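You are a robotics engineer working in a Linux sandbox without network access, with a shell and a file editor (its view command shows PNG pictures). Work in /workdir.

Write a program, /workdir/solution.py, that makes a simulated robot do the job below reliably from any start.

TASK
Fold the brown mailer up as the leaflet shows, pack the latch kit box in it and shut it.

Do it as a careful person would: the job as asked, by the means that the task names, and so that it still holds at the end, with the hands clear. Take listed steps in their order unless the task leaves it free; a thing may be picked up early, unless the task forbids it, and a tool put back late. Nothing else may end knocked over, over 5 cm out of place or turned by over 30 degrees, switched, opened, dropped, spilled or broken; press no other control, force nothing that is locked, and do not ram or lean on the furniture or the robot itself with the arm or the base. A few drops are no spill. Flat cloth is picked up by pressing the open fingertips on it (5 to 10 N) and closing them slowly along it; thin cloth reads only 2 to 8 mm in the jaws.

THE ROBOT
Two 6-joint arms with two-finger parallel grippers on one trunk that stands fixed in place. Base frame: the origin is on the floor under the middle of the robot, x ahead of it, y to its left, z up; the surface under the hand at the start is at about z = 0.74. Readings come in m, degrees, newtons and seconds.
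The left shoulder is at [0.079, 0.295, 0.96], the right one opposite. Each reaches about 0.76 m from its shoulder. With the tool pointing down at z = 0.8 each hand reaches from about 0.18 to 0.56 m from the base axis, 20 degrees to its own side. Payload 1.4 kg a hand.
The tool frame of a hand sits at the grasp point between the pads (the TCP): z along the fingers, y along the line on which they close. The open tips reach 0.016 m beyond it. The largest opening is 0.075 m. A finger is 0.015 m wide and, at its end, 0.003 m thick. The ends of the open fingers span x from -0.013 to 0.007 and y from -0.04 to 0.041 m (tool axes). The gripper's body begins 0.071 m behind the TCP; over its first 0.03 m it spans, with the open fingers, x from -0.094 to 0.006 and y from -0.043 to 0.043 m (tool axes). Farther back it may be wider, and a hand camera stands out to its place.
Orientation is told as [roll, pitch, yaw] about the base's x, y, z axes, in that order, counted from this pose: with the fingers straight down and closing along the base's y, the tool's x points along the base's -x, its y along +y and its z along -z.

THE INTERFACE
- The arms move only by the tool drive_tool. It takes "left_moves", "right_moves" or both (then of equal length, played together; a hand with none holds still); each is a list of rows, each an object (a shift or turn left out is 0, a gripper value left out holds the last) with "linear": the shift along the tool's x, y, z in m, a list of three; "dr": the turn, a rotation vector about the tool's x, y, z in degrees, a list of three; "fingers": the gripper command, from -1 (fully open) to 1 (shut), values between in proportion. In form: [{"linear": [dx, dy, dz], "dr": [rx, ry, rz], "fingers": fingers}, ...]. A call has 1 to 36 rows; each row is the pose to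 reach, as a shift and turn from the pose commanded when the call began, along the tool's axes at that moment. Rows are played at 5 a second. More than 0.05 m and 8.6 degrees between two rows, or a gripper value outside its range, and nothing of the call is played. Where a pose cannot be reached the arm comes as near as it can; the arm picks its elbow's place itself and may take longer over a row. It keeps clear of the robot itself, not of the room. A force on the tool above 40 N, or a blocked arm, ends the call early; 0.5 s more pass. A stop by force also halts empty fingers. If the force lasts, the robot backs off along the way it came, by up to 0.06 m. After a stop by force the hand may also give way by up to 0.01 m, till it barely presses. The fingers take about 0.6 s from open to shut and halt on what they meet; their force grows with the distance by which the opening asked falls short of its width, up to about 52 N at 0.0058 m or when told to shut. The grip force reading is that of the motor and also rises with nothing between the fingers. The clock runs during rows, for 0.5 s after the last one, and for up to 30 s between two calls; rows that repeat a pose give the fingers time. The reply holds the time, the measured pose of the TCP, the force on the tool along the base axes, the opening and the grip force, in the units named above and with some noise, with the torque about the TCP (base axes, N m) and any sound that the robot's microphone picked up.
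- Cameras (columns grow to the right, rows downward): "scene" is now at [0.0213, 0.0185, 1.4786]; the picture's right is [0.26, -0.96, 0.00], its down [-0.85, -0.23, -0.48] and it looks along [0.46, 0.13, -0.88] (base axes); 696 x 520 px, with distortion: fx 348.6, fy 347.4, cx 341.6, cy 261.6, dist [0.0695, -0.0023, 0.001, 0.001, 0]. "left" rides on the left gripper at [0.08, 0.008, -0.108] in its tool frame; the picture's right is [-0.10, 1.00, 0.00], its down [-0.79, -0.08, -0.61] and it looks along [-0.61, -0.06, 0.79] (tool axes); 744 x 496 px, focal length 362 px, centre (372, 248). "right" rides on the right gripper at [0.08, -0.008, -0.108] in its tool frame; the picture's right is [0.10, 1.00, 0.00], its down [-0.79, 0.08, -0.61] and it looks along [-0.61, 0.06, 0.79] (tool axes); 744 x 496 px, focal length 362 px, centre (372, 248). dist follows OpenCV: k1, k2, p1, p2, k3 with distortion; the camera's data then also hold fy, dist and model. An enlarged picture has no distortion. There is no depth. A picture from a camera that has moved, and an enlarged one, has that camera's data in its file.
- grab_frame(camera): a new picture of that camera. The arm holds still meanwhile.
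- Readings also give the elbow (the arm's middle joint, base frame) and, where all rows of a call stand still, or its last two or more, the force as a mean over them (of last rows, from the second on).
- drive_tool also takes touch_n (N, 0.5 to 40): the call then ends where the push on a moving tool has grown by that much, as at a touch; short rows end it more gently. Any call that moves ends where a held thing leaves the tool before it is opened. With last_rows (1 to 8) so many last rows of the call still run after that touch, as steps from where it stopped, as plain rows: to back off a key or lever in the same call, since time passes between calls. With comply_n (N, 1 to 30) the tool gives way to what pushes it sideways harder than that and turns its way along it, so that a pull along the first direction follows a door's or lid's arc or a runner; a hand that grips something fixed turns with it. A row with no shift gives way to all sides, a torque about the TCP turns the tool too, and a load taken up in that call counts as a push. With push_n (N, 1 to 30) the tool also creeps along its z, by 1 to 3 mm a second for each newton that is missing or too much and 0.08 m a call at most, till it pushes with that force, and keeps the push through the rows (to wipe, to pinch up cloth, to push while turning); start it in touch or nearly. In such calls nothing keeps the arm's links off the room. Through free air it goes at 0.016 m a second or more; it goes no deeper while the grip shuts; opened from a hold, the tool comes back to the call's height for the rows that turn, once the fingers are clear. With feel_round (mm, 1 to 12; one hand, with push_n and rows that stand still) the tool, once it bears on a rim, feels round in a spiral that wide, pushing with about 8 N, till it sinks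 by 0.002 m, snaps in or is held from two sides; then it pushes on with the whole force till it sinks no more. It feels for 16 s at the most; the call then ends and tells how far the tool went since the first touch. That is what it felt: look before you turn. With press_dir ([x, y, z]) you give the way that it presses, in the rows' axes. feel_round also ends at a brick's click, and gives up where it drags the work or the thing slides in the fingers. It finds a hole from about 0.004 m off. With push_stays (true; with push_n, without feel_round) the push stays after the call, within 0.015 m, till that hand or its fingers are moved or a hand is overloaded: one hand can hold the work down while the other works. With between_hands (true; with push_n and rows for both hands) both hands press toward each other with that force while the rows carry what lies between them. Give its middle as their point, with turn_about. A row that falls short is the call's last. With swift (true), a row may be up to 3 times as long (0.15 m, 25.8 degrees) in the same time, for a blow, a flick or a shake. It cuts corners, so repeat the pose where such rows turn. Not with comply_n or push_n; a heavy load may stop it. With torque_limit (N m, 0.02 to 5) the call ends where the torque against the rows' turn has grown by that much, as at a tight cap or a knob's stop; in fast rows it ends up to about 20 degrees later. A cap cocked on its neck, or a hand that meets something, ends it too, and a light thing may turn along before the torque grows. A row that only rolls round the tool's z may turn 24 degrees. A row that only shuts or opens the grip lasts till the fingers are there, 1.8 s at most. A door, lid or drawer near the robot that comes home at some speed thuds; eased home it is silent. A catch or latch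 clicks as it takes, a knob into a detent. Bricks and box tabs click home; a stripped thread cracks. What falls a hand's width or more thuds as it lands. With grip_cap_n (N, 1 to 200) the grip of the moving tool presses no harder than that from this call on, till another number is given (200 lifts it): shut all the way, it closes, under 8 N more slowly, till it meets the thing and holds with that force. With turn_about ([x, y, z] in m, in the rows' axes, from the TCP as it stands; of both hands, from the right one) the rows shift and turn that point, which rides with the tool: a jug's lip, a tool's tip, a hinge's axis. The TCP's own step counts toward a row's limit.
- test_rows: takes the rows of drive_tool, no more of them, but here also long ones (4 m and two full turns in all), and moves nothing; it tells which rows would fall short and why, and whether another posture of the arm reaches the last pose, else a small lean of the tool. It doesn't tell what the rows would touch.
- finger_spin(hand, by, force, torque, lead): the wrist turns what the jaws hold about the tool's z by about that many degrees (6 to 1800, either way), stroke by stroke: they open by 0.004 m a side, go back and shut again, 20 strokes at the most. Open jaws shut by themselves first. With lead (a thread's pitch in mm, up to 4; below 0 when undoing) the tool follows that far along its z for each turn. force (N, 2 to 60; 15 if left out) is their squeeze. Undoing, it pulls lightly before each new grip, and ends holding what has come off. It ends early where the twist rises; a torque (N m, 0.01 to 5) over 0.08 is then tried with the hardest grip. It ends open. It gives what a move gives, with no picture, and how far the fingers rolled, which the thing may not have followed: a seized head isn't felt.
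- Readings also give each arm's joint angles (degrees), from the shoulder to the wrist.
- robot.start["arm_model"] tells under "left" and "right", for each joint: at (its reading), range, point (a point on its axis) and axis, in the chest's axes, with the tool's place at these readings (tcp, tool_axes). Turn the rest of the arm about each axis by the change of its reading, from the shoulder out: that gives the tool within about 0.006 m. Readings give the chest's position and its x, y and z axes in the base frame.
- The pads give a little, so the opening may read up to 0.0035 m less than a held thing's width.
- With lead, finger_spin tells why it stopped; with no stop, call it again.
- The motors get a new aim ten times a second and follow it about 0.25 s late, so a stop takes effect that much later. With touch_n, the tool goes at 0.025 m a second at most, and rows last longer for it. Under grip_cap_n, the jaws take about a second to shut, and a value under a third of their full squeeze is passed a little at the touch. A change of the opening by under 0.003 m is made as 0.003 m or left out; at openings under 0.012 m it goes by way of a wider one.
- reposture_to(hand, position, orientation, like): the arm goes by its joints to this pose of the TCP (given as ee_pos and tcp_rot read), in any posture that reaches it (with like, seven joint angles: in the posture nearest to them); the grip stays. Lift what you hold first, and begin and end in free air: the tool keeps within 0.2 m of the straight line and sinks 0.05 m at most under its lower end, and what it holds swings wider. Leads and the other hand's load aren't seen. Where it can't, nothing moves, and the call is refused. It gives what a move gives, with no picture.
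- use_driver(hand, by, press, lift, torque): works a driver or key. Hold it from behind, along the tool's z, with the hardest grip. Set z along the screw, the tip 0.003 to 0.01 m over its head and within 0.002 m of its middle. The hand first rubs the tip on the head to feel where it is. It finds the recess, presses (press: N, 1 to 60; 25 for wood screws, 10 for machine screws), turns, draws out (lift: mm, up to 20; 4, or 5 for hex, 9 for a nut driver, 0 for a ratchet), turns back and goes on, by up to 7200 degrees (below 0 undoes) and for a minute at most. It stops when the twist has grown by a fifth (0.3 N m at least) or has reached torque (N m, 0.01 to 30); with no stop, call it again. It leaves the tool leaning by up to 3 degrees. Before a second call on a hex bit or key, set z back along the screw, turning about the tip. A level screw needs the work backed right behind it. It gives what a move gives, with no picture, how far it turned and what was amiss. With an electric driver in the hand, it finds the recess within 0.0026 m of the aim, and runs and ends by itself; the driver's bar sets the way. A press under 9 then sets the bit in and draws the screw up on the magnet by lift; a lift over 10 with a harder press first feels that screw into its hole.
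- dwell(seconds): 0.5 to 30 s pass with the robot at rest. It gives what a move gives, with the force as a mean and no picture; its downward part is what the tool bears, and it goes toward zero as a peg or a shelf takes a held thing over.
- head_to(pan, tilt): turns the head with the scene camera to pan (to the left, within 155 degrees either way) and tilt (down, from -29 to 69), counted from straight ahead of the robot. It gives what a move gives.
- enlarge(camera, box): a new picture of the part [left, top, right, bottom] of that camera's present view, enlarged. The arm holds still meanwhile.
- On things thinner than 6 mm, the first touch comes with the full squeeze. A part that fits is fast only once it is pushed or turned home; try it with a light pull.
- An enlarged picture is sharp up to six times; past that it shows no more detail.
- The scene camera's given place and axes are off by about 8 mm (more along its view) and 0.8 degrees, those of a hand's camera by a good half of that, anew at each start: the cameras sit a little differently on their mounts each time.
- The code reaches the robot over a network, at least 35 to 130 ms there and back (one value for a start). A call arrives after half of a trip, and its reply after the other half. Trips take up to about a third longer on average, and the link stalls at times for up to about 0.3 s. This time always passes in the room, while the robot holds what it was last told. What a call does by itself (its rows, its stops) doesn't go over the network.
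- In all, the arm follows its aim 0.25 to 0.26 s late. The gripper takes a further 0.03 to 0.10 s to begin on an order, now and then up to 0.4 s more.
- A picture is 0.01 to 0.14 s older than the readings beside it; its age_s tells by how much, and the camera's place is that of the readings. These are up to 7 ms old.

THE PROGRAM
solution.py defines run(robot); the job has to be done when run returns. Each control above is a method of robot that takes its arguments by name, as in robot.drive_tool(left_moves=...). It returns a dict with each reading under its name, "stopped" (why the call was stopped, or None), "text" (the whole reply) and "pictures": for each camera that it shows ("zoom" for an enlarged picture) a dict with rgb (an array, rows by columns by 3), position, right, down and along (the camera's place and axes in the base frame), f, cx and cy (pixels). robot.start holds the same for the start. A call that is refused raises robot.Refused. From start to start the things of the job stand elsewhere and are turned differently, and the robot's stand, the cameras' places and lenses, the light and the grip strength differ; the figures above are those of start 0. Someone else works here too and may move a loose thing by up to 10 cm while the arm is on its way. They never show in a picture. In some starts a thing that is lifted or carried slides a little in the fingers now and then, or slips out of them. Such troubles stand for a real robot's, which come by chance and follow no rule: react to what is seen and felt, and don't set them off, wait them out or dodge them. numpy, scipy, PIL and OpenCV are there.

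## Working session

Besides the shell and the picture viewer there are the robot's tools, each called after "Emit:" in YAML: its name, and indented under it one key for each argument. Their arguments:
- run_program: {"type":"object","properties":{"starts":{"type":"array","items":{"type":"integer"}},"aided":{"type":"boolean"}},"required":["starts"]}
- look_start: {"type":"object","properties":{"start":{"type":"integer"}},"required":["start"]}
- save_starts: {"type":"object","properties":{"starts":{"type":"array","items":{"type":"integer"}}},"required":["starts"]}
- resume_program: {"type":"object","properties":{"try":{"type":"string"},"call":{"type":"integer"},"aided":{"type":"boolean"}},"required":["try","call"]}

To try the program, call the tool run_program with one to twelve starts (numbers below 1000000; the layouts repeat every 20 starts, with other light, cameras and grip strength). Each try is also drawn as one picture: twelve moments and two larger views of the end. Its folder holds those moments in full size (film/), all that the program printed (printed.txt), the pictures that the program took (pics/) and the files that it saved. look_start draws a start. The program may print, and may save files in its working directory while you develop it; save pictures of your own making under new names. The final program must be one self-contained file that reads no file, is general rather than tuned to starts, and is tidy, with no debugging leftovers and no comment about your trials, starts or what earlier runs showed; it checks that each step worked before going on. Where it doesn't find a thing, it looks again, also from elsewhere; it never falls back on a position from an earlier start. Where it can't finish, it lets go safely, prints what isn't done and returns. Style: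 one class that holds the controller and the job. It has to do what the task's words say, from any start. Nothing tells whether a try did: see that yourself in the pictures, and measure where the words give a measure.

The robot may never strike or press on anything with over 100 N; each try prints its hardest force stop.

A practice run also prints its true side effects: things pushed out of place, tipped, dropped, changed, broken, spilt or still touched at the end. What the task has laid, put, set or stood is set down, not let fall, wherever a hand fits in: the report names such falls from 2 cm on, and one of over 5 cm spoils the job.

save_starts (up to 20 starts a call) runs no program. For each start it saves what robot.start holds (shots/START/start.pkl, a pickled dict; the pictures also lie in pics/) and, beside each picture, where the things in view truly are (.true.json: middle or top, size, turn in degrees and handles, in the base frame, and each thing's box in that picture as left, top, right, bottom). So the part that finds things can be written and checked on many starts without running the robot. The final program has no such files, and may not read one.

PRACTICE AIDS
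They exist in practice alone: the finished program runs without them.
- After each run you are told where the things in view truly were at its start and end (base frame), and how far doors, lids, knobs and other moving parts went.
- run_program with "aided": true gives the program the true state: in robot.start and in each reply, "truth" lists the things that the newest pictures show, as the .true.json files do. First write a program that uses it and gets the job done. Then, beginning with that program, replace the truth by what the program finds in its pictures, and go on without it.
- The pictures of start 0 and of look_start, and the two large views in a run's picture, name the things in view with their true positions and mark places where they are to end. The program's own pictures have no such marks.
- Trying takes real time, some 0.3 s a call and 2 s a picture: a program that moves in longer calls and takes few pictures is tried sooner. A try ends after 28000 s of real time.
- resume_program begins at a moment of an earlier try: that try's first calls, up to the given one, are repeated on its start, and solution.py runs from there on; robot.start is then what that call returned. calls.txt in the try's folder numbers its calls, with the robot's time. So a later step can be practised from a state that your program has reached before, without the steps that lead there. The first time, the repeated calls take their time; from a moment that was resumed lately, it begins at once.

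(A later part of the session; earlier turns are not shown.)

```bash
cd /workdir; cat src/20_control.py src/30_prepare.py
```

```text
class MailerJob:
    """The controller of the two arms, and the job."""

    def __init__(self, robot):
        self.robot = robot
        self.reply = robot.start
        self.arms = {hand: read_arm(robot.start, hand) for hand in HANDS}
        self.scene = robot.start["pictures"]["scene"]
        self.scene_error = np.zeros(6)
        self.frame = BLANK_PLACE.copy()
        self.creases = dict(FLAT)
        self.holder = None
        self.high = False
        self.clicks = 0

    # ---- Moving ----

    def joints(self, hand):
        rough = np.radians(self.reply[hand + "_joint angles"])[JOINTS]
        return solve_joints(self.arms[hand], *read_pose(self.reply, hand), rough, as_read=True)[0]

    def gap(self, hand):
        return self.reply[hand + "_opening"] * 1000

    def where(self, hand):
        """Where the fingertips are, in the mailer's frame as that hand counts it."""
        arm = self.arms[hand]
        tip = true_pose(arm, self.joints(hand), arm.way)[0]
        return to_frame(self.frame, tip) * [SIDE[hand], 1, 1]

    def aimed(self, hand):
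        """The goal that a hand was last given, without its push."""
        arm, mirror = self.arms[hand], np.array([SIDE[hand], 1, 1])
        tip, tool, _ = true_pose(arm, arm.aim, 0.0)
        axes = (turn([0, 0, self.frame[2]]) * mirror).T @ tool * [1, SIDE[hand], 1]
        return goal(to_frame(self.frame, tip) * mirror, axes, arm.opening * 1000)

    def in_base(self, hand, target):
        """A goal in the base frame. For the left hand, goals are mirrored: u runs to the left."""
        place, axes, opening, force = target
        mirror = np.array([SIDE[hand], 1, 1])
        basis = turn([0, 0, self.frame[2]]) * mirror
        return (to_base(self.frame, place * mirror), basis @ axes * [1, SIDE[hand], 1],
                opening / 1000, np.r_[basis @ force[:3], SIDE[hand] * basis @ force[3:]])

    def lead(self, hand, plan):
        """Rows of (joint command, opening) for a plan of (joint aim, opening, force). Each joint
        is led by its lag and by what the force bends it."""
        arm, rows = self.arms[hand], []
        for q, arm.opening, arm.force in plan:
            arm.way = np.clip(arm.way + (q - arm.aim) / 0.002, -1, 1)
            lead = LAG * arm.way + arm.force @ error_terms(arm, q, 0.0)[2] / STIFFNESS
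            arm.aim, arm.sent = q, np.clip(q + lead, *(arm.limits + [0.005, -0.005]).T)
            rows.append((arm.sent, arm.opening))
        return rows

    def hear(self, reply):
        self.reply = reply
        self.clicks += str(reply.get("heard")).count("click")

    def send(self, rows, options):
        """One call of the robot. Tells why it was cut short, if it was."""
        moves = {hand + "_moves": [] for hand in rows}
        for hand in rows:
            arm = self.arms[hand]
            origin, axes = arm.command
            for q, opening in rows[hand]:
                arm.command = chain(arm, q)[:2]
                moves[hand + "_moves"].append({
                    "linear": (axes.T @ (arm.command[0] - origin)).tolist(),
                    "dr": np.degrees(turn_vector(axes.T @ arm.command[1])).tolist(),
                    "fingers": float(np.clip(1 - opening / 0.0375, -1, 1))})
        try:
            self.hear(self.robot.drive_tool(**moves, **options))
        except self.robot.Refused as refusal:
            return str(refusal)
        return self.reply["stopped"] or "out of reach" in self.reply["text"] and "a pose was out of reach"

    def play(self, plans, **options):
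        """Play the hands' plans. The robot stops whenever card slides from between two pads;
        unless that card was meant to be held, the move is taken up again."""
        carrying, resumed = self.has_kit(), 0
        starts = {hand: arm.sent for hand, arm in self.arms.items()}
        rows = split_rows(self.arms, starts, {hand: self.lead(hand, plans[hand]) for hand in plans})
        while count := len(next(iter(rows.values()))):
            done = int(np.ceil(count / np.ceil(count / 36)))
            trouble = self.send({hand: rows[hand][:done] for hand in rows}, options)
            if not trouble:
                rows = {hand: rows[hand][done:] for hand in rows}
                continue
            starts = {hand: self.joints(hand) for hand in HANDS}
            for hand, arm in self.arms.items():
                arm.command = read_pose(self.reply, hand)
            slid, resumed = re.search(r"row (\d+).*held thing left", trouble), resumed + 1
            if not slid or carrying or resumed > 4 or self.holder and self.gap(self.holder) < 0.5:
                for hand, arm in self.arms.items():
                    arm.aim = arm.sent = starts[hand]
                    arm.way, arm.force = np.zeros(6), np.zeros(6)
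                raise Setback(trouble)
            rows = split_rows(self.arms, starts, {
                hand: rows.get(hand, [(arm.sent, arm.opening)] * count)[int(slid[1]) - 1:]
                for hand, arm in self.arms.items()})

    def posture(self, hand, tip, tool, near):
        q, miss = solve_joints(self.arms[hand], tip, tool, near)
        if miss > 0.02:
            raise Setback(f"the {hand} arm does not reach its place")
        return q

    def move(self, speed=80.0, **goals):
        """Move hands in straight lines through goals of the mailer's frame, at `speed` mm a
        second. Two hands reach their goals in step."""
        plans = {hand: [] for hand in goals}
        state = {hand: (*true_pose(self.arms[hand], self.arms[hand].aim, 0.0)[:2],
                        self.arms[hand].opening, self.arms[hand].force) for hand in goals}
        for k in range(max(len(way) for way in goals.values())):
            ends, count = {}, 1
            for hand, way in goals.items():
                ends[hand] = self.in_base(hand, way[min(k, len(way) - 1)])
                length = np.linalg.norm(ends[hand][0] - state[hand][0]) * 1000
                angle = np.linalg.norm(turn_vector(ends[hand][1] @ state[hand][1].T))
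                count = max(count, length / (speed * ROW_TIME), np.degrees(angle) / 6,
                            abs(ends[hand][2] - state[hand][2]) / 0.02,
                            np.linalg.norm(ends[hand][3] - state[hand][3]) / 2)
            count = int(np.ceil(count - 0.01))
            for hand, plan in plans.items():
                (p0, r0, o0, f0), (p1, r1, o1, f1) = state[hand], ends[hand]
                spin = turn_vector(r1 @ r0.T)
                for share in np.arange(1, count + 1) / count:
                    q = self.posture(hand, p0 + share * (p1 - p0), turn(share * spin) @ r0,
                                     plan[-1][0] if plan else self.arms[hand].aim)
                    plan.append((q, o0 + share * (o1 - o0), f0 + share * (f1 - f0)))
            state = ends
        self.play(plans)

    def grip(self, hand, opening, cap=200):
        """Set a hand's jaws (mm), squeezing with `cap` N at most."""
        arm = self.arms[hand]
        self.play({hand: [(arm.aim, opening / 1000, arm.force)]}, grip_cap_n=cap)

    def swing(self, **goals):
        """Move arms by their joints to (joint aims, opening in mm)."""
        count = 1
        for hand, (q, _) in goals.items():
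            arm = self.arms[hand]
            poses = [chain(arm, step)[:2] for step in np.linspace(arm.aim, q, 11)]
            for (p0, r0), (p1, r1) in zip(poses, poses[1:]):
                count = max(count, 10 * np.linalg.norm(p1 - p0) / 0.036,
                            10 * np.degrees(np.linalg.norm(turn_vector(r1 @ r0.T))) / 6.5)
        self.play({hand: [(step, opening / 1000, np.zeros(6))
                          for step in np.linspace(self.arms[hand].aim, q, int(np.ceil(count)) + 1)[1:]]
                   for hand, (q, opening) in goals.items()})

    def reach(self, **goals):
        """Swing hands through free air to one goal each."""
        self.swing(**{hand: (self.posture(hand, *self.in_base(hand, target)[:2], self.arms[hand].at),
                             target[2]) for hand, target in goals.items()})

    def park(self, *hands):
        """Take hands to their own sides, out of the scene camera's view of the work."""
        self.swing(**{hand: (self.posture(hand, np.array([0.24, -0.44 * SIDE[hand], 0.95]), TOOL_DOWN,
                                          self.arms[hand].at), 0.0) for hand in hands})

    def wait(self, seconds):
        self.hear(self.robot.dwell(seconds=seconds))

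    def let_go(self):
        """Ease off, open the jaws, draw both hands back along their fingers, and park them."""
        with suppress(Setback):
            if self.has_kit():
                self.set_kit_aside()
        for hand in sorted(HANDS, key=lambda hand: hand == self.holder):
            with suppress(Setback):
                self.move(**{hand: [self.aimed(hand)]})
                if self.gap(hand) > 1:
                    self.grip(hand, min(self.gap(hand) + 12, 75))
            for shift, back in ((0, 0, 5), 50), ((20, 0, 20), 40), ((20, 0, 50), 0):
                with suppress(Setback):
                    if self.aimed(hand)[0][2] < 190:
                        self.move(**{hand: [shifted(self.aimed(hand), shift, back)]})
            with suppress(Setback):
                self.park(hand)
            self.settle(hand)
        self.holder = None

    def settle(self, hand):
        """Give an arm its command outright, which a stopped move leaves in doubt."""
        arm = self.arms[hand]
        tcp, tool = chain(arm, arm.sent)[:2]
        angles = Rotation.from_matrix(tool @ TOOL_DOWN).as_euler("xyz", degrees=True)
        with suppress(self.robot.Refused):
            self.reply = self.robot.reposture_to(
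                hand=hand, position=tcp.tolist(), orientation=angles.tolist(),
                like=self.reply[hand + "_joint angles"])
            arm.command = tcp, tool

    # ---- Looking ----

    def look(self, points, margin=12):
        """An enlarged, corrected picture of the scene round some points of the base frame."""
        pixels = project(moved(self.scene, self.scene_error), points)
        low, high = pixels.min(0) - margin, pixels.max(0) + margin
        size = np.array([4, 3]) * max(29, *((high - low) / [4, 3]))
        size = np.minimum(size, [692, 519])
        corner = np.clip((low + high - size) / 2, 0, [696, 520] - size)
        box = [int(v) for v in (*corner, *(corner + size))]
        picture = self.robot.enlarge(camera="scene", box=box)["pictures"]["zoom"]
        return moved(picture, self.scene_error)

    def turn_head(self, pan, tilt):
        if np.abs(np.subtract(self.reply["head pan, tilt"], (pan, tilt))).max() > 1:
            self.reply = self.robot.head_to(pan=pan, tilt=tilt)
            self.scene = self.robot.grab_frame(camera="scene")["pictures"]["scene"]

    def capsules(self):
        """Rough shapes round both arms: two ends and a radius each."""
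        shapes = []
        for hand, arm in self.arms.items():
            q = self.joints(hand)
            tip, tool, _ = true_pose(arm, q, 0.0)
            points, axes = chain(arm, q)[2:]
            in_tool = [((-52, 0, -105), (-52, 0, -190), 58), ((73, 0, -130), (-20, 0, -130), 17),
                       ((-51, -25, -100), (-51, 25, -100), 58), ((73, 0, -130), (73, 0, -130), 30)]
            for y in np.array([1, -1]) * (self.gap(hand) / 2 + 3):
                in_tool += [((-6, y, -3), (-16, y, -60), 12), ((-18, y, -35), (-45, y, -70), 28)]
            shapes += [(tip + tool @ a / 1000, tip + tool @ b / 1000, r / 1000) for a, b, r in in_tool]
            shapes += [(points[2], points[3], 0.06), (points[3], points[4], 0.05),
                       (points[4] - 0.07 * axes[4], points[4] + 0.07 * axes[4], 0.045)]
        return shapes

    def measure(self, frame, shape, loose, reaches=(24, 14, 9, 5)):
        """Fit the mailer near a frame, as it was or with some creases bent to `shape`. Tells
        whether the picture bears the fit out."""
        guesses = [self.creases] + [{**self.creases, **shape}] * bool(shape)
        extent = np.vstack([to_base(frame, pose_model(creases)[2]) for creases in guesses])
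        view = make_view(self.look(extent), self.capsules())
        fit = fit_mailer(view, frame, guesses, loose, reaches)
        if "lid" in shape:
            fit = fit_lid(view, fit[0])
        self.note("measure", view, fit)
        if agreement(view, *fit) < 0.7:
            return False
        self.frame, self.creases = fit
        self.frame[2] = (self.frame[2] + 1.5 * np.pi) % (2 * np.pi) - 1.5 * np.pi
        return True

    def locate(self, shape=None):
        """Measure the mailer where it should be."""
        shape = shape or {}
        standing = [wall for wall in ("front", "back") if self.creases[wall] > 20 and wall not in shape]
        if not self.measure(self.frame, shape, [*shape, *standing], (14, 9, 5)):
            raise Setback("the mailer is not as expected")

    def search(self, shape):
        """Look for the mailer, if need be all over the bench, with any crease at any angle."""
        if self.measure(self.frame, shape, [*FLAT]):
            return
        for pose in HEAD_POSES:
            self.turn_head(*pose)
            frames = [frame for frame in search_mailer(self.look(BENCH), self.frame, self.creases)
                      if np.cos(frame[2] - self.frame[2]) > 0]
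            if any(self.measure(frame, shape, [*FLAT]) for frame in [*frames, self.frame]):
                self.turn_head(*HEAD_POSES[0])
                return
        raise Unfinished("the mailer was lost from sight")

    def find_blank(self):
        """Find the flat blank, and correct the scene camera by its known shape."""
        self.scene_error = np.zeros(6)
        for pose in HEAD_POSES:
            self.turn_head(*pose)
            for frame in search_mailer(self.look(BENCH), BLANK_PLACE, FLAT):
                fit = fit_blank(self.look(to_base(frame, lifted(BLANK, 0))), frame,
                                [0.008] * 3 + [0.012] * 3 + [0.05, 0.05, 0.2], (24, 16, 8, 4, 3))
                if fit and fit.share > 0.7 and fit.count > 200:
                    self.frame, self.scene_error, self.creases = fit.frame, fit.camera, dict(FLAT)
                    self.note("blank")
                    return
        raise Unfinished("the flat mailer was not found")

    def view_postures(self, hand):
        """Varied postures in which a hand's camera sees the blank."""
        arm, postures = self.arms[hand], []
        centre = to_base(self.frame, (25 * SIDE[hand], 35, 0))
        outward = unit((centre - arm.points[0]) * [1, 1, 0])
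        for roll, lean, side in ((-75, 20, 0), (-40, 35, -25), (0, 10, 0), (0, 40, 0),
                                 (40, 30, 25), (75, 20, 0), (100, 35, -15)):
            for extra in sorted(range(-45, 45, 5), key=abs):
                along = (turn(outward * np.radians(side * SIDE[hand]))
                         @ (outward * np.tan(np.radians(lean + extra)) - [0, 0, 1]))
                tool = tool_axes(along, -outward) @ turn([0, 0, np.radians(roll * SIDE[hand])])
                sight = tool @ unit([-0.38, 0, 0.92])
                tip = centre - 0.31 * sight - tool @ ([0.08, 0, -0.108] - TIP)
                q, miss = solve_joints(arm, tip, tool, arm.at)
                room = np.hypot(*(centre - 0.31 * sight - arm.points[0])[:2])
                if miss < 0.001 and tip[2] > TABLE + 0.07 and tip[0] > 0.2 and room > 0.145:
                    postures.append(q)
                    break
        return postures

    def calibrate(self, hand):
        """Learn an arm's errors from its camera's views of the flat blank."""
        arm, views = self.arms[hand], []
        for q in self.view_postures(hand):
            self.swing(**{hand: (q, 75.0)})
            self.wait(0.5)
            picture = self.robot.grab_frame(camera=hand)["pictures"][hand]
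            fit = fit_blank(picture, self.frame, [0.03] * 3 + [0.1] * 3 + [1e-6] * 3,
                            (40, 30, 20, 12, 6, 3, 3), gripper_mask(hand))
            views.append((picture, fit, self.joints(hand), arm.way.copy()))
        self.park(hand)
        self.note("views", views)
        good = [view for view in views if view[1] and view[1].share > 0.75]
        if len(good) < 4:
            raise Setback(f"the {hand} camera did not make out the mailer")
        tcp, tool = chain(arm, views[0][2])[:2]
        seen = find_fingertips([view[0] for view in views], tool)
        if seen is None:
            raise Setback(f"the {hand} camera did not make out the fingertips")
        error, misses = fit_errors(arm, good, tool.T @ (seen - tcp))
        self.note("calibration", hand, misses * 1000, tool.T @ (seen - tcp) * 1000)
        if np.median(misses) > 0.002:
            raise Setback(f"the views of the {hand} camera do not agree")
        arm.error = error

    # ---- The kit box ----

    def find_kit(self):
        """The kit box's frame, from a wide picture and a close one."""
        for pose in HEAD_POSES:
            self.turn_head(*pose)
            kit = fit_kit(self.look(BENCH))
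            if kit is not None:
                kit = fit_kit(self.look(kit_corners(kit), 25), kit[:2])
            if kit is not None:
                self.turn_head(*HEAD_POSES[0])
                self.note("kit", kit)
                return kit
        raise Unfinished("the kit box was not found")

    def over_kit(self, kit, height, opening=0.0, lean=(0, 0)):
        """The right hand's goal above a kit box, with the jaws across its short side. It leans
        about the tool's x and y."""
        axes = leaning(0, 0, np.degrees(kit[2] - self.frame[2])) @ turn([*lean, 0])
        place = to_frame(self.frame, to_base(kit, (0, 0, height + 25 * abs(lean[0]))))
        return goal(place + axes[:, 0] * 7, axes, opening)

    def plan_grip(self, kit):
        """The kit box's frame taken the handier way round, and the lean that the reach demands."""
        arm, options = self.arms["right"], []
        for yaw in kit[2], kit[2] + np.pi:
            frame = np.array([*kit[:2], yaw])
            tip, tool = self.in_base("right", self.over_kit(frame, 25))[:2]
            q, miss = solve_joints(arm, tip, tool, arm.at)
            lean = turn_vector(tool.T @ true_pose(arm, q, 0.0)[1])[:2]
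            options.append((miss - 0.001 * np.cos(yaw - KIT_PLACE[2]), frame, lean))
        return min(options, key=lambda option: option[0])[1:]

    def has_kit(self):
        return self.arms["right"].opening == 0 and abs(self.gap("right") - KIT[1]) < 5

    def take_kit(self, kit):
        """Grip the kit box and lift it just clear. Tells the lean that it keeps in the jaws."""
        kit, lean = self.plan_grip(kit)
        self.reach(right=self.over_kit(kit, 85, 75, lean))
        now = fit_kit(self.look(kit_corners(kit), 60), kit[:2])
        self.note("hover", now, lean)
        if now is not None and (np.hypot(*(now - kit)[:2]) > 0.008 or abs(np.sin(now[2] - kit[2])) > 0.2):
            raise Setback("the kit box has been moved")
        self.move(right=[self.over_kit(kit, 40, 75, lean)])
        self.move(40, right=[self.over_kit(kit, 8, 75, lean)] * 4)
        if self.where("right")[2] > self.aimed("right")[0][2] + 7:
            raise Setback("a finger came down on the kit box")
        self.grip("right", 0, 30)
        self.note("gripped")
        if not self.has_kit():
            raise Setback("the kit box was missed")
        self.carry_kit(self.over_kit(kit, 24, 0, lean))
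        return lean * [0, 1]

    def carry_kit(self, *goals):
        self.move(right=goals)
        if not self.has_kit():
            raise Setback("the kit box slipped")

    def set_kit_aside(self, lean=(0, 0)):
        """Set the held kit box down at its waiting place, by way of the front if the box is up."""
        place, axes = self.aimed("right")[:2]
        if self.creases["right inner"] > 45 and place[0] < 200:
            self.carry_kit(*(goal(at, axes) for at in ((*place[:2], 92), *KIT_ROUTE[1::-1])))
        self.carry_kit(self.over_kit(KIT_PLACE, 24, 0, lean), self.over_kit(KIT_PLACE, 14, 0, lean))
        self.move(20, right=[self.over_kit(KIT_PLACE, 8, 0, lean)])
        self.grip("right", 75)
        self.move(right=[self.over_kit(KIT_PLACE, 70, 75, lean)])

    def clear_kit(self):
        """Take the kit box out of the way of the folding."""
        kit = self.find_kit()
        if np.hypot(*(kit - KIT_PLACE)[:2]) > 0.015 or abs(np.sin(kit[2] - KIT_PLACE[2])) > 0.25:
            self.set_kit_aside(self.take_kit(kit))
            self.park("right")
            return False
        return True

    # ---- Placing the mailer ----

    def is_at(self, target, slack=1.0):
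        return np.all(np.abs(self.frame - target) < slack * np.array([0.007, 0.015, 0.045]))

    def drag(self, target):
        """Slide the mailer toward a frame under two fingertips on its flat side flaps."""
        start = self.frame

        def place(hand, share, w):
            spot = to_base(start + share * (target - start), (135 * SIDE[hand], 20, w))
            return to_frame(start, spot) * [SIDE[hand], 1, 1]

        def at(hand, share, w, press=0.0, pull=0.0):
            axes = turn([0, 0, SIDE[hand] * (target[2] - start[2])]) @ leaning(170, 25, -15)
            way = unit(place(hand, share + 0.1, w) - place(hand, share, w))
            return goal(place(hand, share, w), axes, 0, (pull * way - [0, 0, press]) * loads[hand])

        # The finger that has farther to go presses harder, or the card would stay behind it.
        ways = {hand: np.linalg.norm(place(hand, 1, 0) - place(hand, 0, 0)) for hand in HANDS}
        loads = {hand: 3 + 7 * way / max(ways.values()) for hand, way in ways.items()}
        self.reach(**{hand: at(hand, 0, 70) for hand in HANDS})
        self.move(150, **{hand: [at(hand, 0, 12)] for hand in HANDS})
        self.move(30, **{hand: [at(hand, 0, 3), at(hand, 0, 3, 1)] for hand in HANDS})
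        self.move(max(20, max(ways.values()) / 4),
                  **{hand: [at(hand, k, 3, 1, 0.55) for k in (0.1, 0.4, 0.8, 1.1)] for hand in HANDS})
        self.move(**{hand: [at(hand, 1.05, 3), at(hand, 1.05, 70)] for hand in HANDS})
        self.frame = target.copy()
        if not self.measure(self.frame, {}, []):
            self.park(*HANDS)
            self.search({})

    def square_up(self, slack=1.0):
        """Bring the mailer, while its side flaps lie flat, to where both arms reach all round it."""
        for count in range(8):
            if self.is_at(BLANK_PLACE, max(slack, count / 2)):
                return
            self.drag(BLANK_PLACE)
            self.note("dragged")
        raise Setback("the mailer did not slide to its place")
```

```bash
cd /workdir; cat src/40_fold.py
```

```text
    # ---- Holding ----

    def pin(self, hand, u, v, force, opening):
        """Pin the card to the table with two fingertips, so that it cannot turn either."""
        axes = leaning(180, 45, 0)
        self.move(150, **{hand: [goal((u + 30, v, 100), axes, opening), goal((u, v, 12), axes, opening)]})
        self.move(30, **{hand: [goal((u, v, 3.5), axes, opening),
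                                goal((u, v, 3.5), axes, opening, (0, 0, -force))]})

    def unpin(self, hand):
        here = self.aimed(hand)
        self.move(40, **{hand: [here, shifted(here, (0, 0, 12))]})
        self.move(150, **{hand: [shifted(here, (30, 0, 97))]})

    def clamp_front(self, hand):
        """Grip the front wall, which then stands upright in the jaws."""
        axes = leaning(180, 45, 0)
        self.reach(**{hand: goal((90, -64, 110), axes, 50)})
        self.locate()
        self.move(**{hand: [goal((45, -64, 75), axes, 50), goal((40, -64, 38), axes, 50)]})
        self.move(**{hand: [goal((40, -62, 38), axes, 25), by_front()]})
        self.move(**{hand: [by_front(), by_front(), by_front(press=8)]})
        if self.gap(hand) < 0.5:
            raise Setback("the front wall was missed")

    def unclamp_front(self, hand):
        axes = leaning(180, 45, 0)
        self.move(**{hand: [by_front()]})
        self.grip(hand, 30)
        self.move(**{hand: [goal((45, -60, 75), axes, 30), goal((80, -60, 110), axes, 30)]})

    def take_lid(self, hand):
        """Grip the upright lid, above its wing if that is folded."""
        high = self.creases[hand + " wing"] > 45
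        back = min(self.creases["back"] + self.creases["lid"] / 2, 90)
        around = by_lid(high, back=back, opening=70)
        self.reach(**{hand: shifted(around, back=100)})
        self.move(**{hand: [around, by_lid(high, back=back, opening=10)]})
        self.grip(hand, 0, 4)
        self.move(50, **{hand: [by_lid(high, back=(back + 88.5) / 2), by_lid(high)]})
        self.grip(hand, 0)
        self.note("lid")
        if self.gap(hand) < 0.5:
            raise Setback("the lid was missed")
        self.move(**{hand: [by_lid(high, press=8)]})
        self.leave_lid()
        self.holder, self.high = hand, high

    def leave_lid(self):
        if self.holder:
            hand, self.holder = self.holder, None
            self.move(50, **{hand: [by_lid(self.high)]})
            self.grip(hand, 70)
            self.move(150, **{hand: [shifted(by_lid(self.high, opening=70), back=100)]})

    def steady(self, hand, place):
        """Have a hand hold the mailer by its lid, and slide it to a place."""
        if self.holder != hand:
            self.take_lid(hand)
            self.locate({"back": 88.5})
        aim = place + [0.008, 0, 0] * np.sign(place - self.frame)
        for _ in range(3):
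            if self.is_at(place, 1.3):
                break
            self.move(**{hand: [by_lid(self.high)]})
            self.frame = aim.copy()
            self.move(40, **{hand: [by_lid(self.high)]})
            self.locate()
            aim += 0.7 * (place - self.frame)
        self.move(**{hand: [by_lid(self.high, press=8)]})
        self.note("steady")

    # ---- Folding ----

    def sweep(self, hand, path, angles, limit=2.0):
        """Push a panel round its crease. `path` gives the hand's goal and the panel's axes at
        an angle; the push is adapted to how far the soft wrist stays behind."""
        extra = np.zeros(3)
        for first, last in zip(angles, angles[1:]):
            goals = []
            for angle in np.linspace(first, last, 3)[1:]:
                target, axes = path(angle)
                goals.append(goal(*target[:3], target[3][:3] + axes @ extra))
            self.move(50, **{hand: goals})
            behind = axes.T @ (target[0] - self.where(hand))
            extra = np.clip(extra + 0.1 * behind, np.negative(limit), limit)
            self.note("sweep", last, behind)
            if np.linalg.norm(behind) > 22:
                raise Setback("the card does not give way")

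    def prise_front(self, hand):
        """Crease the flat front wall with one hand, so that it keeps a gap: one fingertip pins
        the card behind the crease, the other pad squeezes the wall's edge and is swung up."""
        span, hinge = 70.5, np.array([-1.0, 0, 0])
        pin = np.array([55, -121.8 + span, CARD])

        def at(angle, press, gap, rise=0.0, share=1.0):
            end = on_panel("front", (55, -121.8, 0), front=angle) - [0, max(gap, 0), 0]
            axes, middle = tool_axes(cross(end - pin, hinge), -hinge), (pin + end) / 2
            twist = cross(pin - middle, np.array([0, 0, -press / 1000])) * share
            return goal(middle - axes[:, 2] + [0, 0, rise], axes, span + gap, (0, 0, -press),
                        twist + 0.1 * min(angle / 13, 1) * hinge)

        self.reach(**{hand: at(0, 0, 4.5, 80)})
        self.locate()
        for _ in range(4):
            self.move(150, **{hand: [at(0, 0, 4.5, 40), at(0, 0, 4.5, 8)]})
            self.move(20, **{hand: [at(0, 0, 4.5), at(0, 20, 4.5, share=0.3)]})
            self.grip(hand, span - 12, 12)
            self.note("bite")
            self.move(**{hand: [at(0, 22, -12, share=0.6)]})
            self.move(**{hand: [at(angle, 22, -12) for angle in range(6, 37, 6)]})
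            self.note("prised")
            self.grip(hand, span + 4.5)
            self.move(60, **{hand: [at(36, 6, 4.5), at(36, 0, 4.5, share=0), at(36, 0, 4.5, 40, 0)]})
            self.locate({"front": 20})
            if self.creases["front"] > 20:
                return
        raise Setback("the front wall's edge kept slipping off the pad")

    def raise_front(self, hand, other):
        """Get a pad under the front wall's edge, and fold the wall well past upright."""
        axes = turn([np.radians(12), 0, 0]) @ leaning(180, 15, 0)

        def at(angle, push=1.0):
            slope = np.radians(max(78, angle))
            face = folded("front", {"front": angle})[0]
            place = (on_panel("front", (65, -121.8, 0), front=angle)
                     + 12 * np.array([0, np.cos(slope), -np.sin(slope)]))
            force = push * face @ [0, np.interp(angle, (20, 70), (3.5, 0)),
                                   np.interp(angle, (132, 146), (3.5, 8))]
            return pad(place, axes, 40, force, facing=-1), face

        self.square_up(2)
        if self.creases["front"] < 20:
            self.park(other)
            self.prise_front(hand)
        first = max(20, self.creases["front"] - 10)
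        start = at(first, 0)[0]
        self.reach(**{hand: shifted(start, (0, -8, 50)), other: goal((70, 36, 100), leaning(180, 45, 0))})
        self.pin(other, 40, 34, 17, 36)
        self.move(**{hand: [shifted(start, (0, -8, 0))]})
        self.move(20, **{hand: [goal(*start[:3], (0, 3, 0))]})
        self.sweep(hand, at, [first] + [a for a in (30, 45, 60, 75, 90, 110, 130, 140, 147) if a > first])
        self.wait(CREASE_TIME)
        self.note("over")
        self.move(60, **{hand: [at(a, max(a - 85, 0) / 55)[0] for a in range(130, 69, -10)]})
        self.move(**{hand: [shifted(at(70)[0], (0, -5, 60))]})
        self.unpin(other)

    def raise_back(self, hand, other):
        """Tip the mailer by its front wall to get a finger under the lid's wing, and lift by
        that. Then fold the back wall over by the lid, the other hand holding clear of it."""
        def under(u, w, tilt):
            return poke(np.array([u, 198, w]), np.zeros(3), leaning(172, tilt, -95))

        def at(angle, push=1.0, u=66):
            angles = {"back": angle, "lid": 6 * push}
            face = folded("lid", angles)[0]
            axes = leaning(172, np.interp(angle, (10, 20, 75, 120), (74, 78, 78, 66)), -95)
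            place = on_panel("lid", (u, 192, 0), **angles)
            return poke(place, face[:, 2], axes, push * face @ [0.3, -0.4, 1.8]), face

        if self.creases["back"] < 20:
            self.square_up(2)
            self.reach(**{hand: under(175, 70, 60)})
            self.clamp_front(other)
            self.move(**{hand: [under(160, 8, 60)], other: [by_front(10)]})
            self.note("tipped")
            self.move(50, **{hand: [under(120, 10, 63), under(90, 17, 68), under(76, 22, 72)]})
            self.unclamp_front(other)
            self.pin(other, 25, 0, 15, 40)
            self.locate({"back": 8, hand + " wing": 15})
            self.sweep(hand, lambda angle: at(angle, u=76), [5, 20, 30, 45, 60, 75], (0, 0, 2))
            self.move(60, **{hand: [at(a, max(a - 35, 0) / 40, 76)[0] for a in range(66, 20, -9)]})
            self.unpin(other)
            self.locate({"back": 30})
            if self.creases["back"] < 15:
                raise Setback("the finger did not get under the lid")
            first = 21
        else:
            first = min(self.creases["back"] - 10, 66)
            self.reach(**{hand: shifted(at(first, 0, 175)[0], (0, 0, 30)),
                          other: goal((195, 0, 100), leaning(180, 45, 0))})
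            self.move(**{hand: [at(first, 0, 150)[0], at(first, 0)[0]]})
        self.pin(other, 165, 0, 20, 70)
        self.move(60, **{hand: [at(a, max(a - 35, 0) / 40)[0] for a in np.linspace(first, 75, 7)]})
        self.sweep(hand, at, [75, 90, 105, 120, 132, 142], (0, 0, 2))
        self.wait(CREASE_TIME)
        self.note("over")
        self.move(**{hand: [at(a, max(a - 80, 0) / 60)[0] for a in range(130, 69, -10)]})
        self.move(**{hand: [shifted(at(70)[0], (100, 5, 10))]})
        self.unpin(other)

    def fold_flap(self, hand, flap):
        """Fold an ear or a wing well past square with a fingertip, and let it spring back."""
        place, first, last, force = FLAP_PUSHES[flap]
        self.steady(OTHER[hand], FLAP_PLACE)
        stand = {"front": self.creases["front"], "back": 89 if flap == "wing" else 87}

        def at(angle, push=1.0):
            angles = {**stand, flap: angle}
            face = folded(flap, angles)[0]
            axes = leaning(*(np.array(first) + np.subtract(last, first) * max(angle, 0) / 142))
            return poke(on_panel(flap, place, **angles), face[:, 2], axes, force * push * face[:, 2]), face

        behind = min(self.creases[f"{hand} {flap}"], 0) - 18
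        start = at(behind, 0)[0]
        self.reach(**{hand: shifted(start, (60, -10 * (flap != "front_ear"), 40 * (flap != "wing")))})
        self.move(**{hand: [shifted(start, (25, 0, 5)), start]})
        self.sweep(hand, at, [behind, 15, 45, 75, 100, 120, 135, 144], 1.5)
        self.wait(CREASE_TIME)
        self.note("over")
        self.move(**{hand: [at(a, max(a - 80, 0) / 60)[0] for a in range(130, 59, -10)]})
        self.move(150, **{hand: [shifted(at(60)[0], (60, 0, 30))]})

    def right_front(self, hand):
        """Nudge the front wall upright."""
        def at(angle, push=0.0):
            face = folded("front", {"front": angle})[0]
            return poke(on_panel("front", (55, -111, 0), front=angle), face[:, 2],
                        leaning(165, 35, 0), push * face[:, 2])

        self.reach(**{hand: shifted(at(62), (30, 0, 50))})
        self.move(**{hand: [at(62)]})
        self.move(30, **{hand: [at(77, 0.3), at(92, 0.8), at(92, 0.8)]})
        self.move(60, **{hand: [at(75), shifted(at(62), (30, 0, 50))]})
        self.note("righted")

    def lift_side(self, hand):
        """Tip the mailer to get a finger under a side flap, and stand the flap up."""
        other = OTHER[hand]
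        if self.creases["front"] < 83:
            self.right_front(hand)
        # A wing that leans forward would catch the rising flap, so the lid leans back if it can.
        back = 76 if self.creases[other + " outer"] < 45 else 86
        axes = rolling(16)[0][1]
        self.reach(**{hand: goal((260, -5, 70), axes)})
        self.move(**{hand: [goal((245, -5, 9), axes)], other: [by_lid(tip=7, back=back)]})
        self.note("tipped")
        self.move(50, **{hand: [goal((210, -5, 9), axes), goal((207, -5, 25), axes)]})
        self.move(50, **{hand: [rolling(22)[0], rolling(26)[0]],
                         other: [by_lid(back=back), by_lid(back=back, press=8)]})
        self.sweep(hand, rolling, [26, 55, 85, 110, 120, 135], 1.0)
        self.move(**{other: [by_lid(press=8)]})

    def catch_side(self, hand):
        """Get the jaws round a side flap that is rolled part of the way, and stand it up again."""
        if self.creases[hand + " outer"] > 80:
            goals = [goal(*rolling(245)[0][:2], 45)]
        else:
            goals = [pad(np.array([u, -5, 43]), leaning(135, 45, -90), 72, (-push, 0, 0))
                     for u, push in ((145, 0), (120, 0.5), (96, 1.5))]
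        self.reach(**{hand: shifted(goals[0], back=90)})
        self.move(50, **{hand: goals})
        self.note("caught")

    def roll_side(self, hand):
        """Roll a side flap over the ears into the box."""
        self.steady(OTHER[hand], BOX_PLACE)
        if self.creases[hand + " top"] + self.creases[hand + " inner"] < 50:
            self.lift_side(hand)
            self.sweep(hand, rolling, [135, 150, 165, 180, 200, 220, 245], 1.0)
        else:
            self.catch_side(hand)
            if self.creases[hand + " outer"] <= 80:
                self.sweep(hand, lambda slope: rolling(slope, 3), [200, 201, 220, 245], 1.0)
        self.move(**{hand: [rolling(245)[0], rolling(270)[0]]})
        self.note("closed")
        if self.gap(hand) > 25:
            raise Setback("the side wall did not close")
        self.latch(hand)

    def latch(self, hand):
        """Pinch a rolled wall's tabs to their slots and press with the palm, then seat them with
        the jaws open, till both have clicked."""
        axes = leaning(90, 50, -90)

        def at(w, opening, press=0.0):
            return goal((88.5, 32, w), axes, opening, (0, 0, -press), (0.05 * press, 0, 0))

        for _ in range(2):
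            for pinch in 3, 6, 3:
                self.grip(hand, 22)
                self.move(40, **{hand: [at(15, 22), at(15, 8.5), at(15, 8.5)]})
                self.note("pinched")
                self.grip(hand, 0, pinch)
                self.move(20, **{hand: [at(13, 0, 4), at(12, 0, 20), at(12, 0, 20)]})
                self.note("pressed")
                self.move(20, **{hand: [at(15, 0)]})
                if self.clicks >= 2:
                    break
            self.grip(hand, 22)
            self.move(20, **{hand: [at(13, 22, 4), at(12, 22, 24), at(12, 22, 24)]})
            self.note("pressed")
            self.move(20, **{hand: [at(16, 22)]})
            if self.clicks >= 2:
                break
        self.move(**{hand: [shifted(at(16, 22), back=100), goal((190, -30, 110), axes, 22)]})
```

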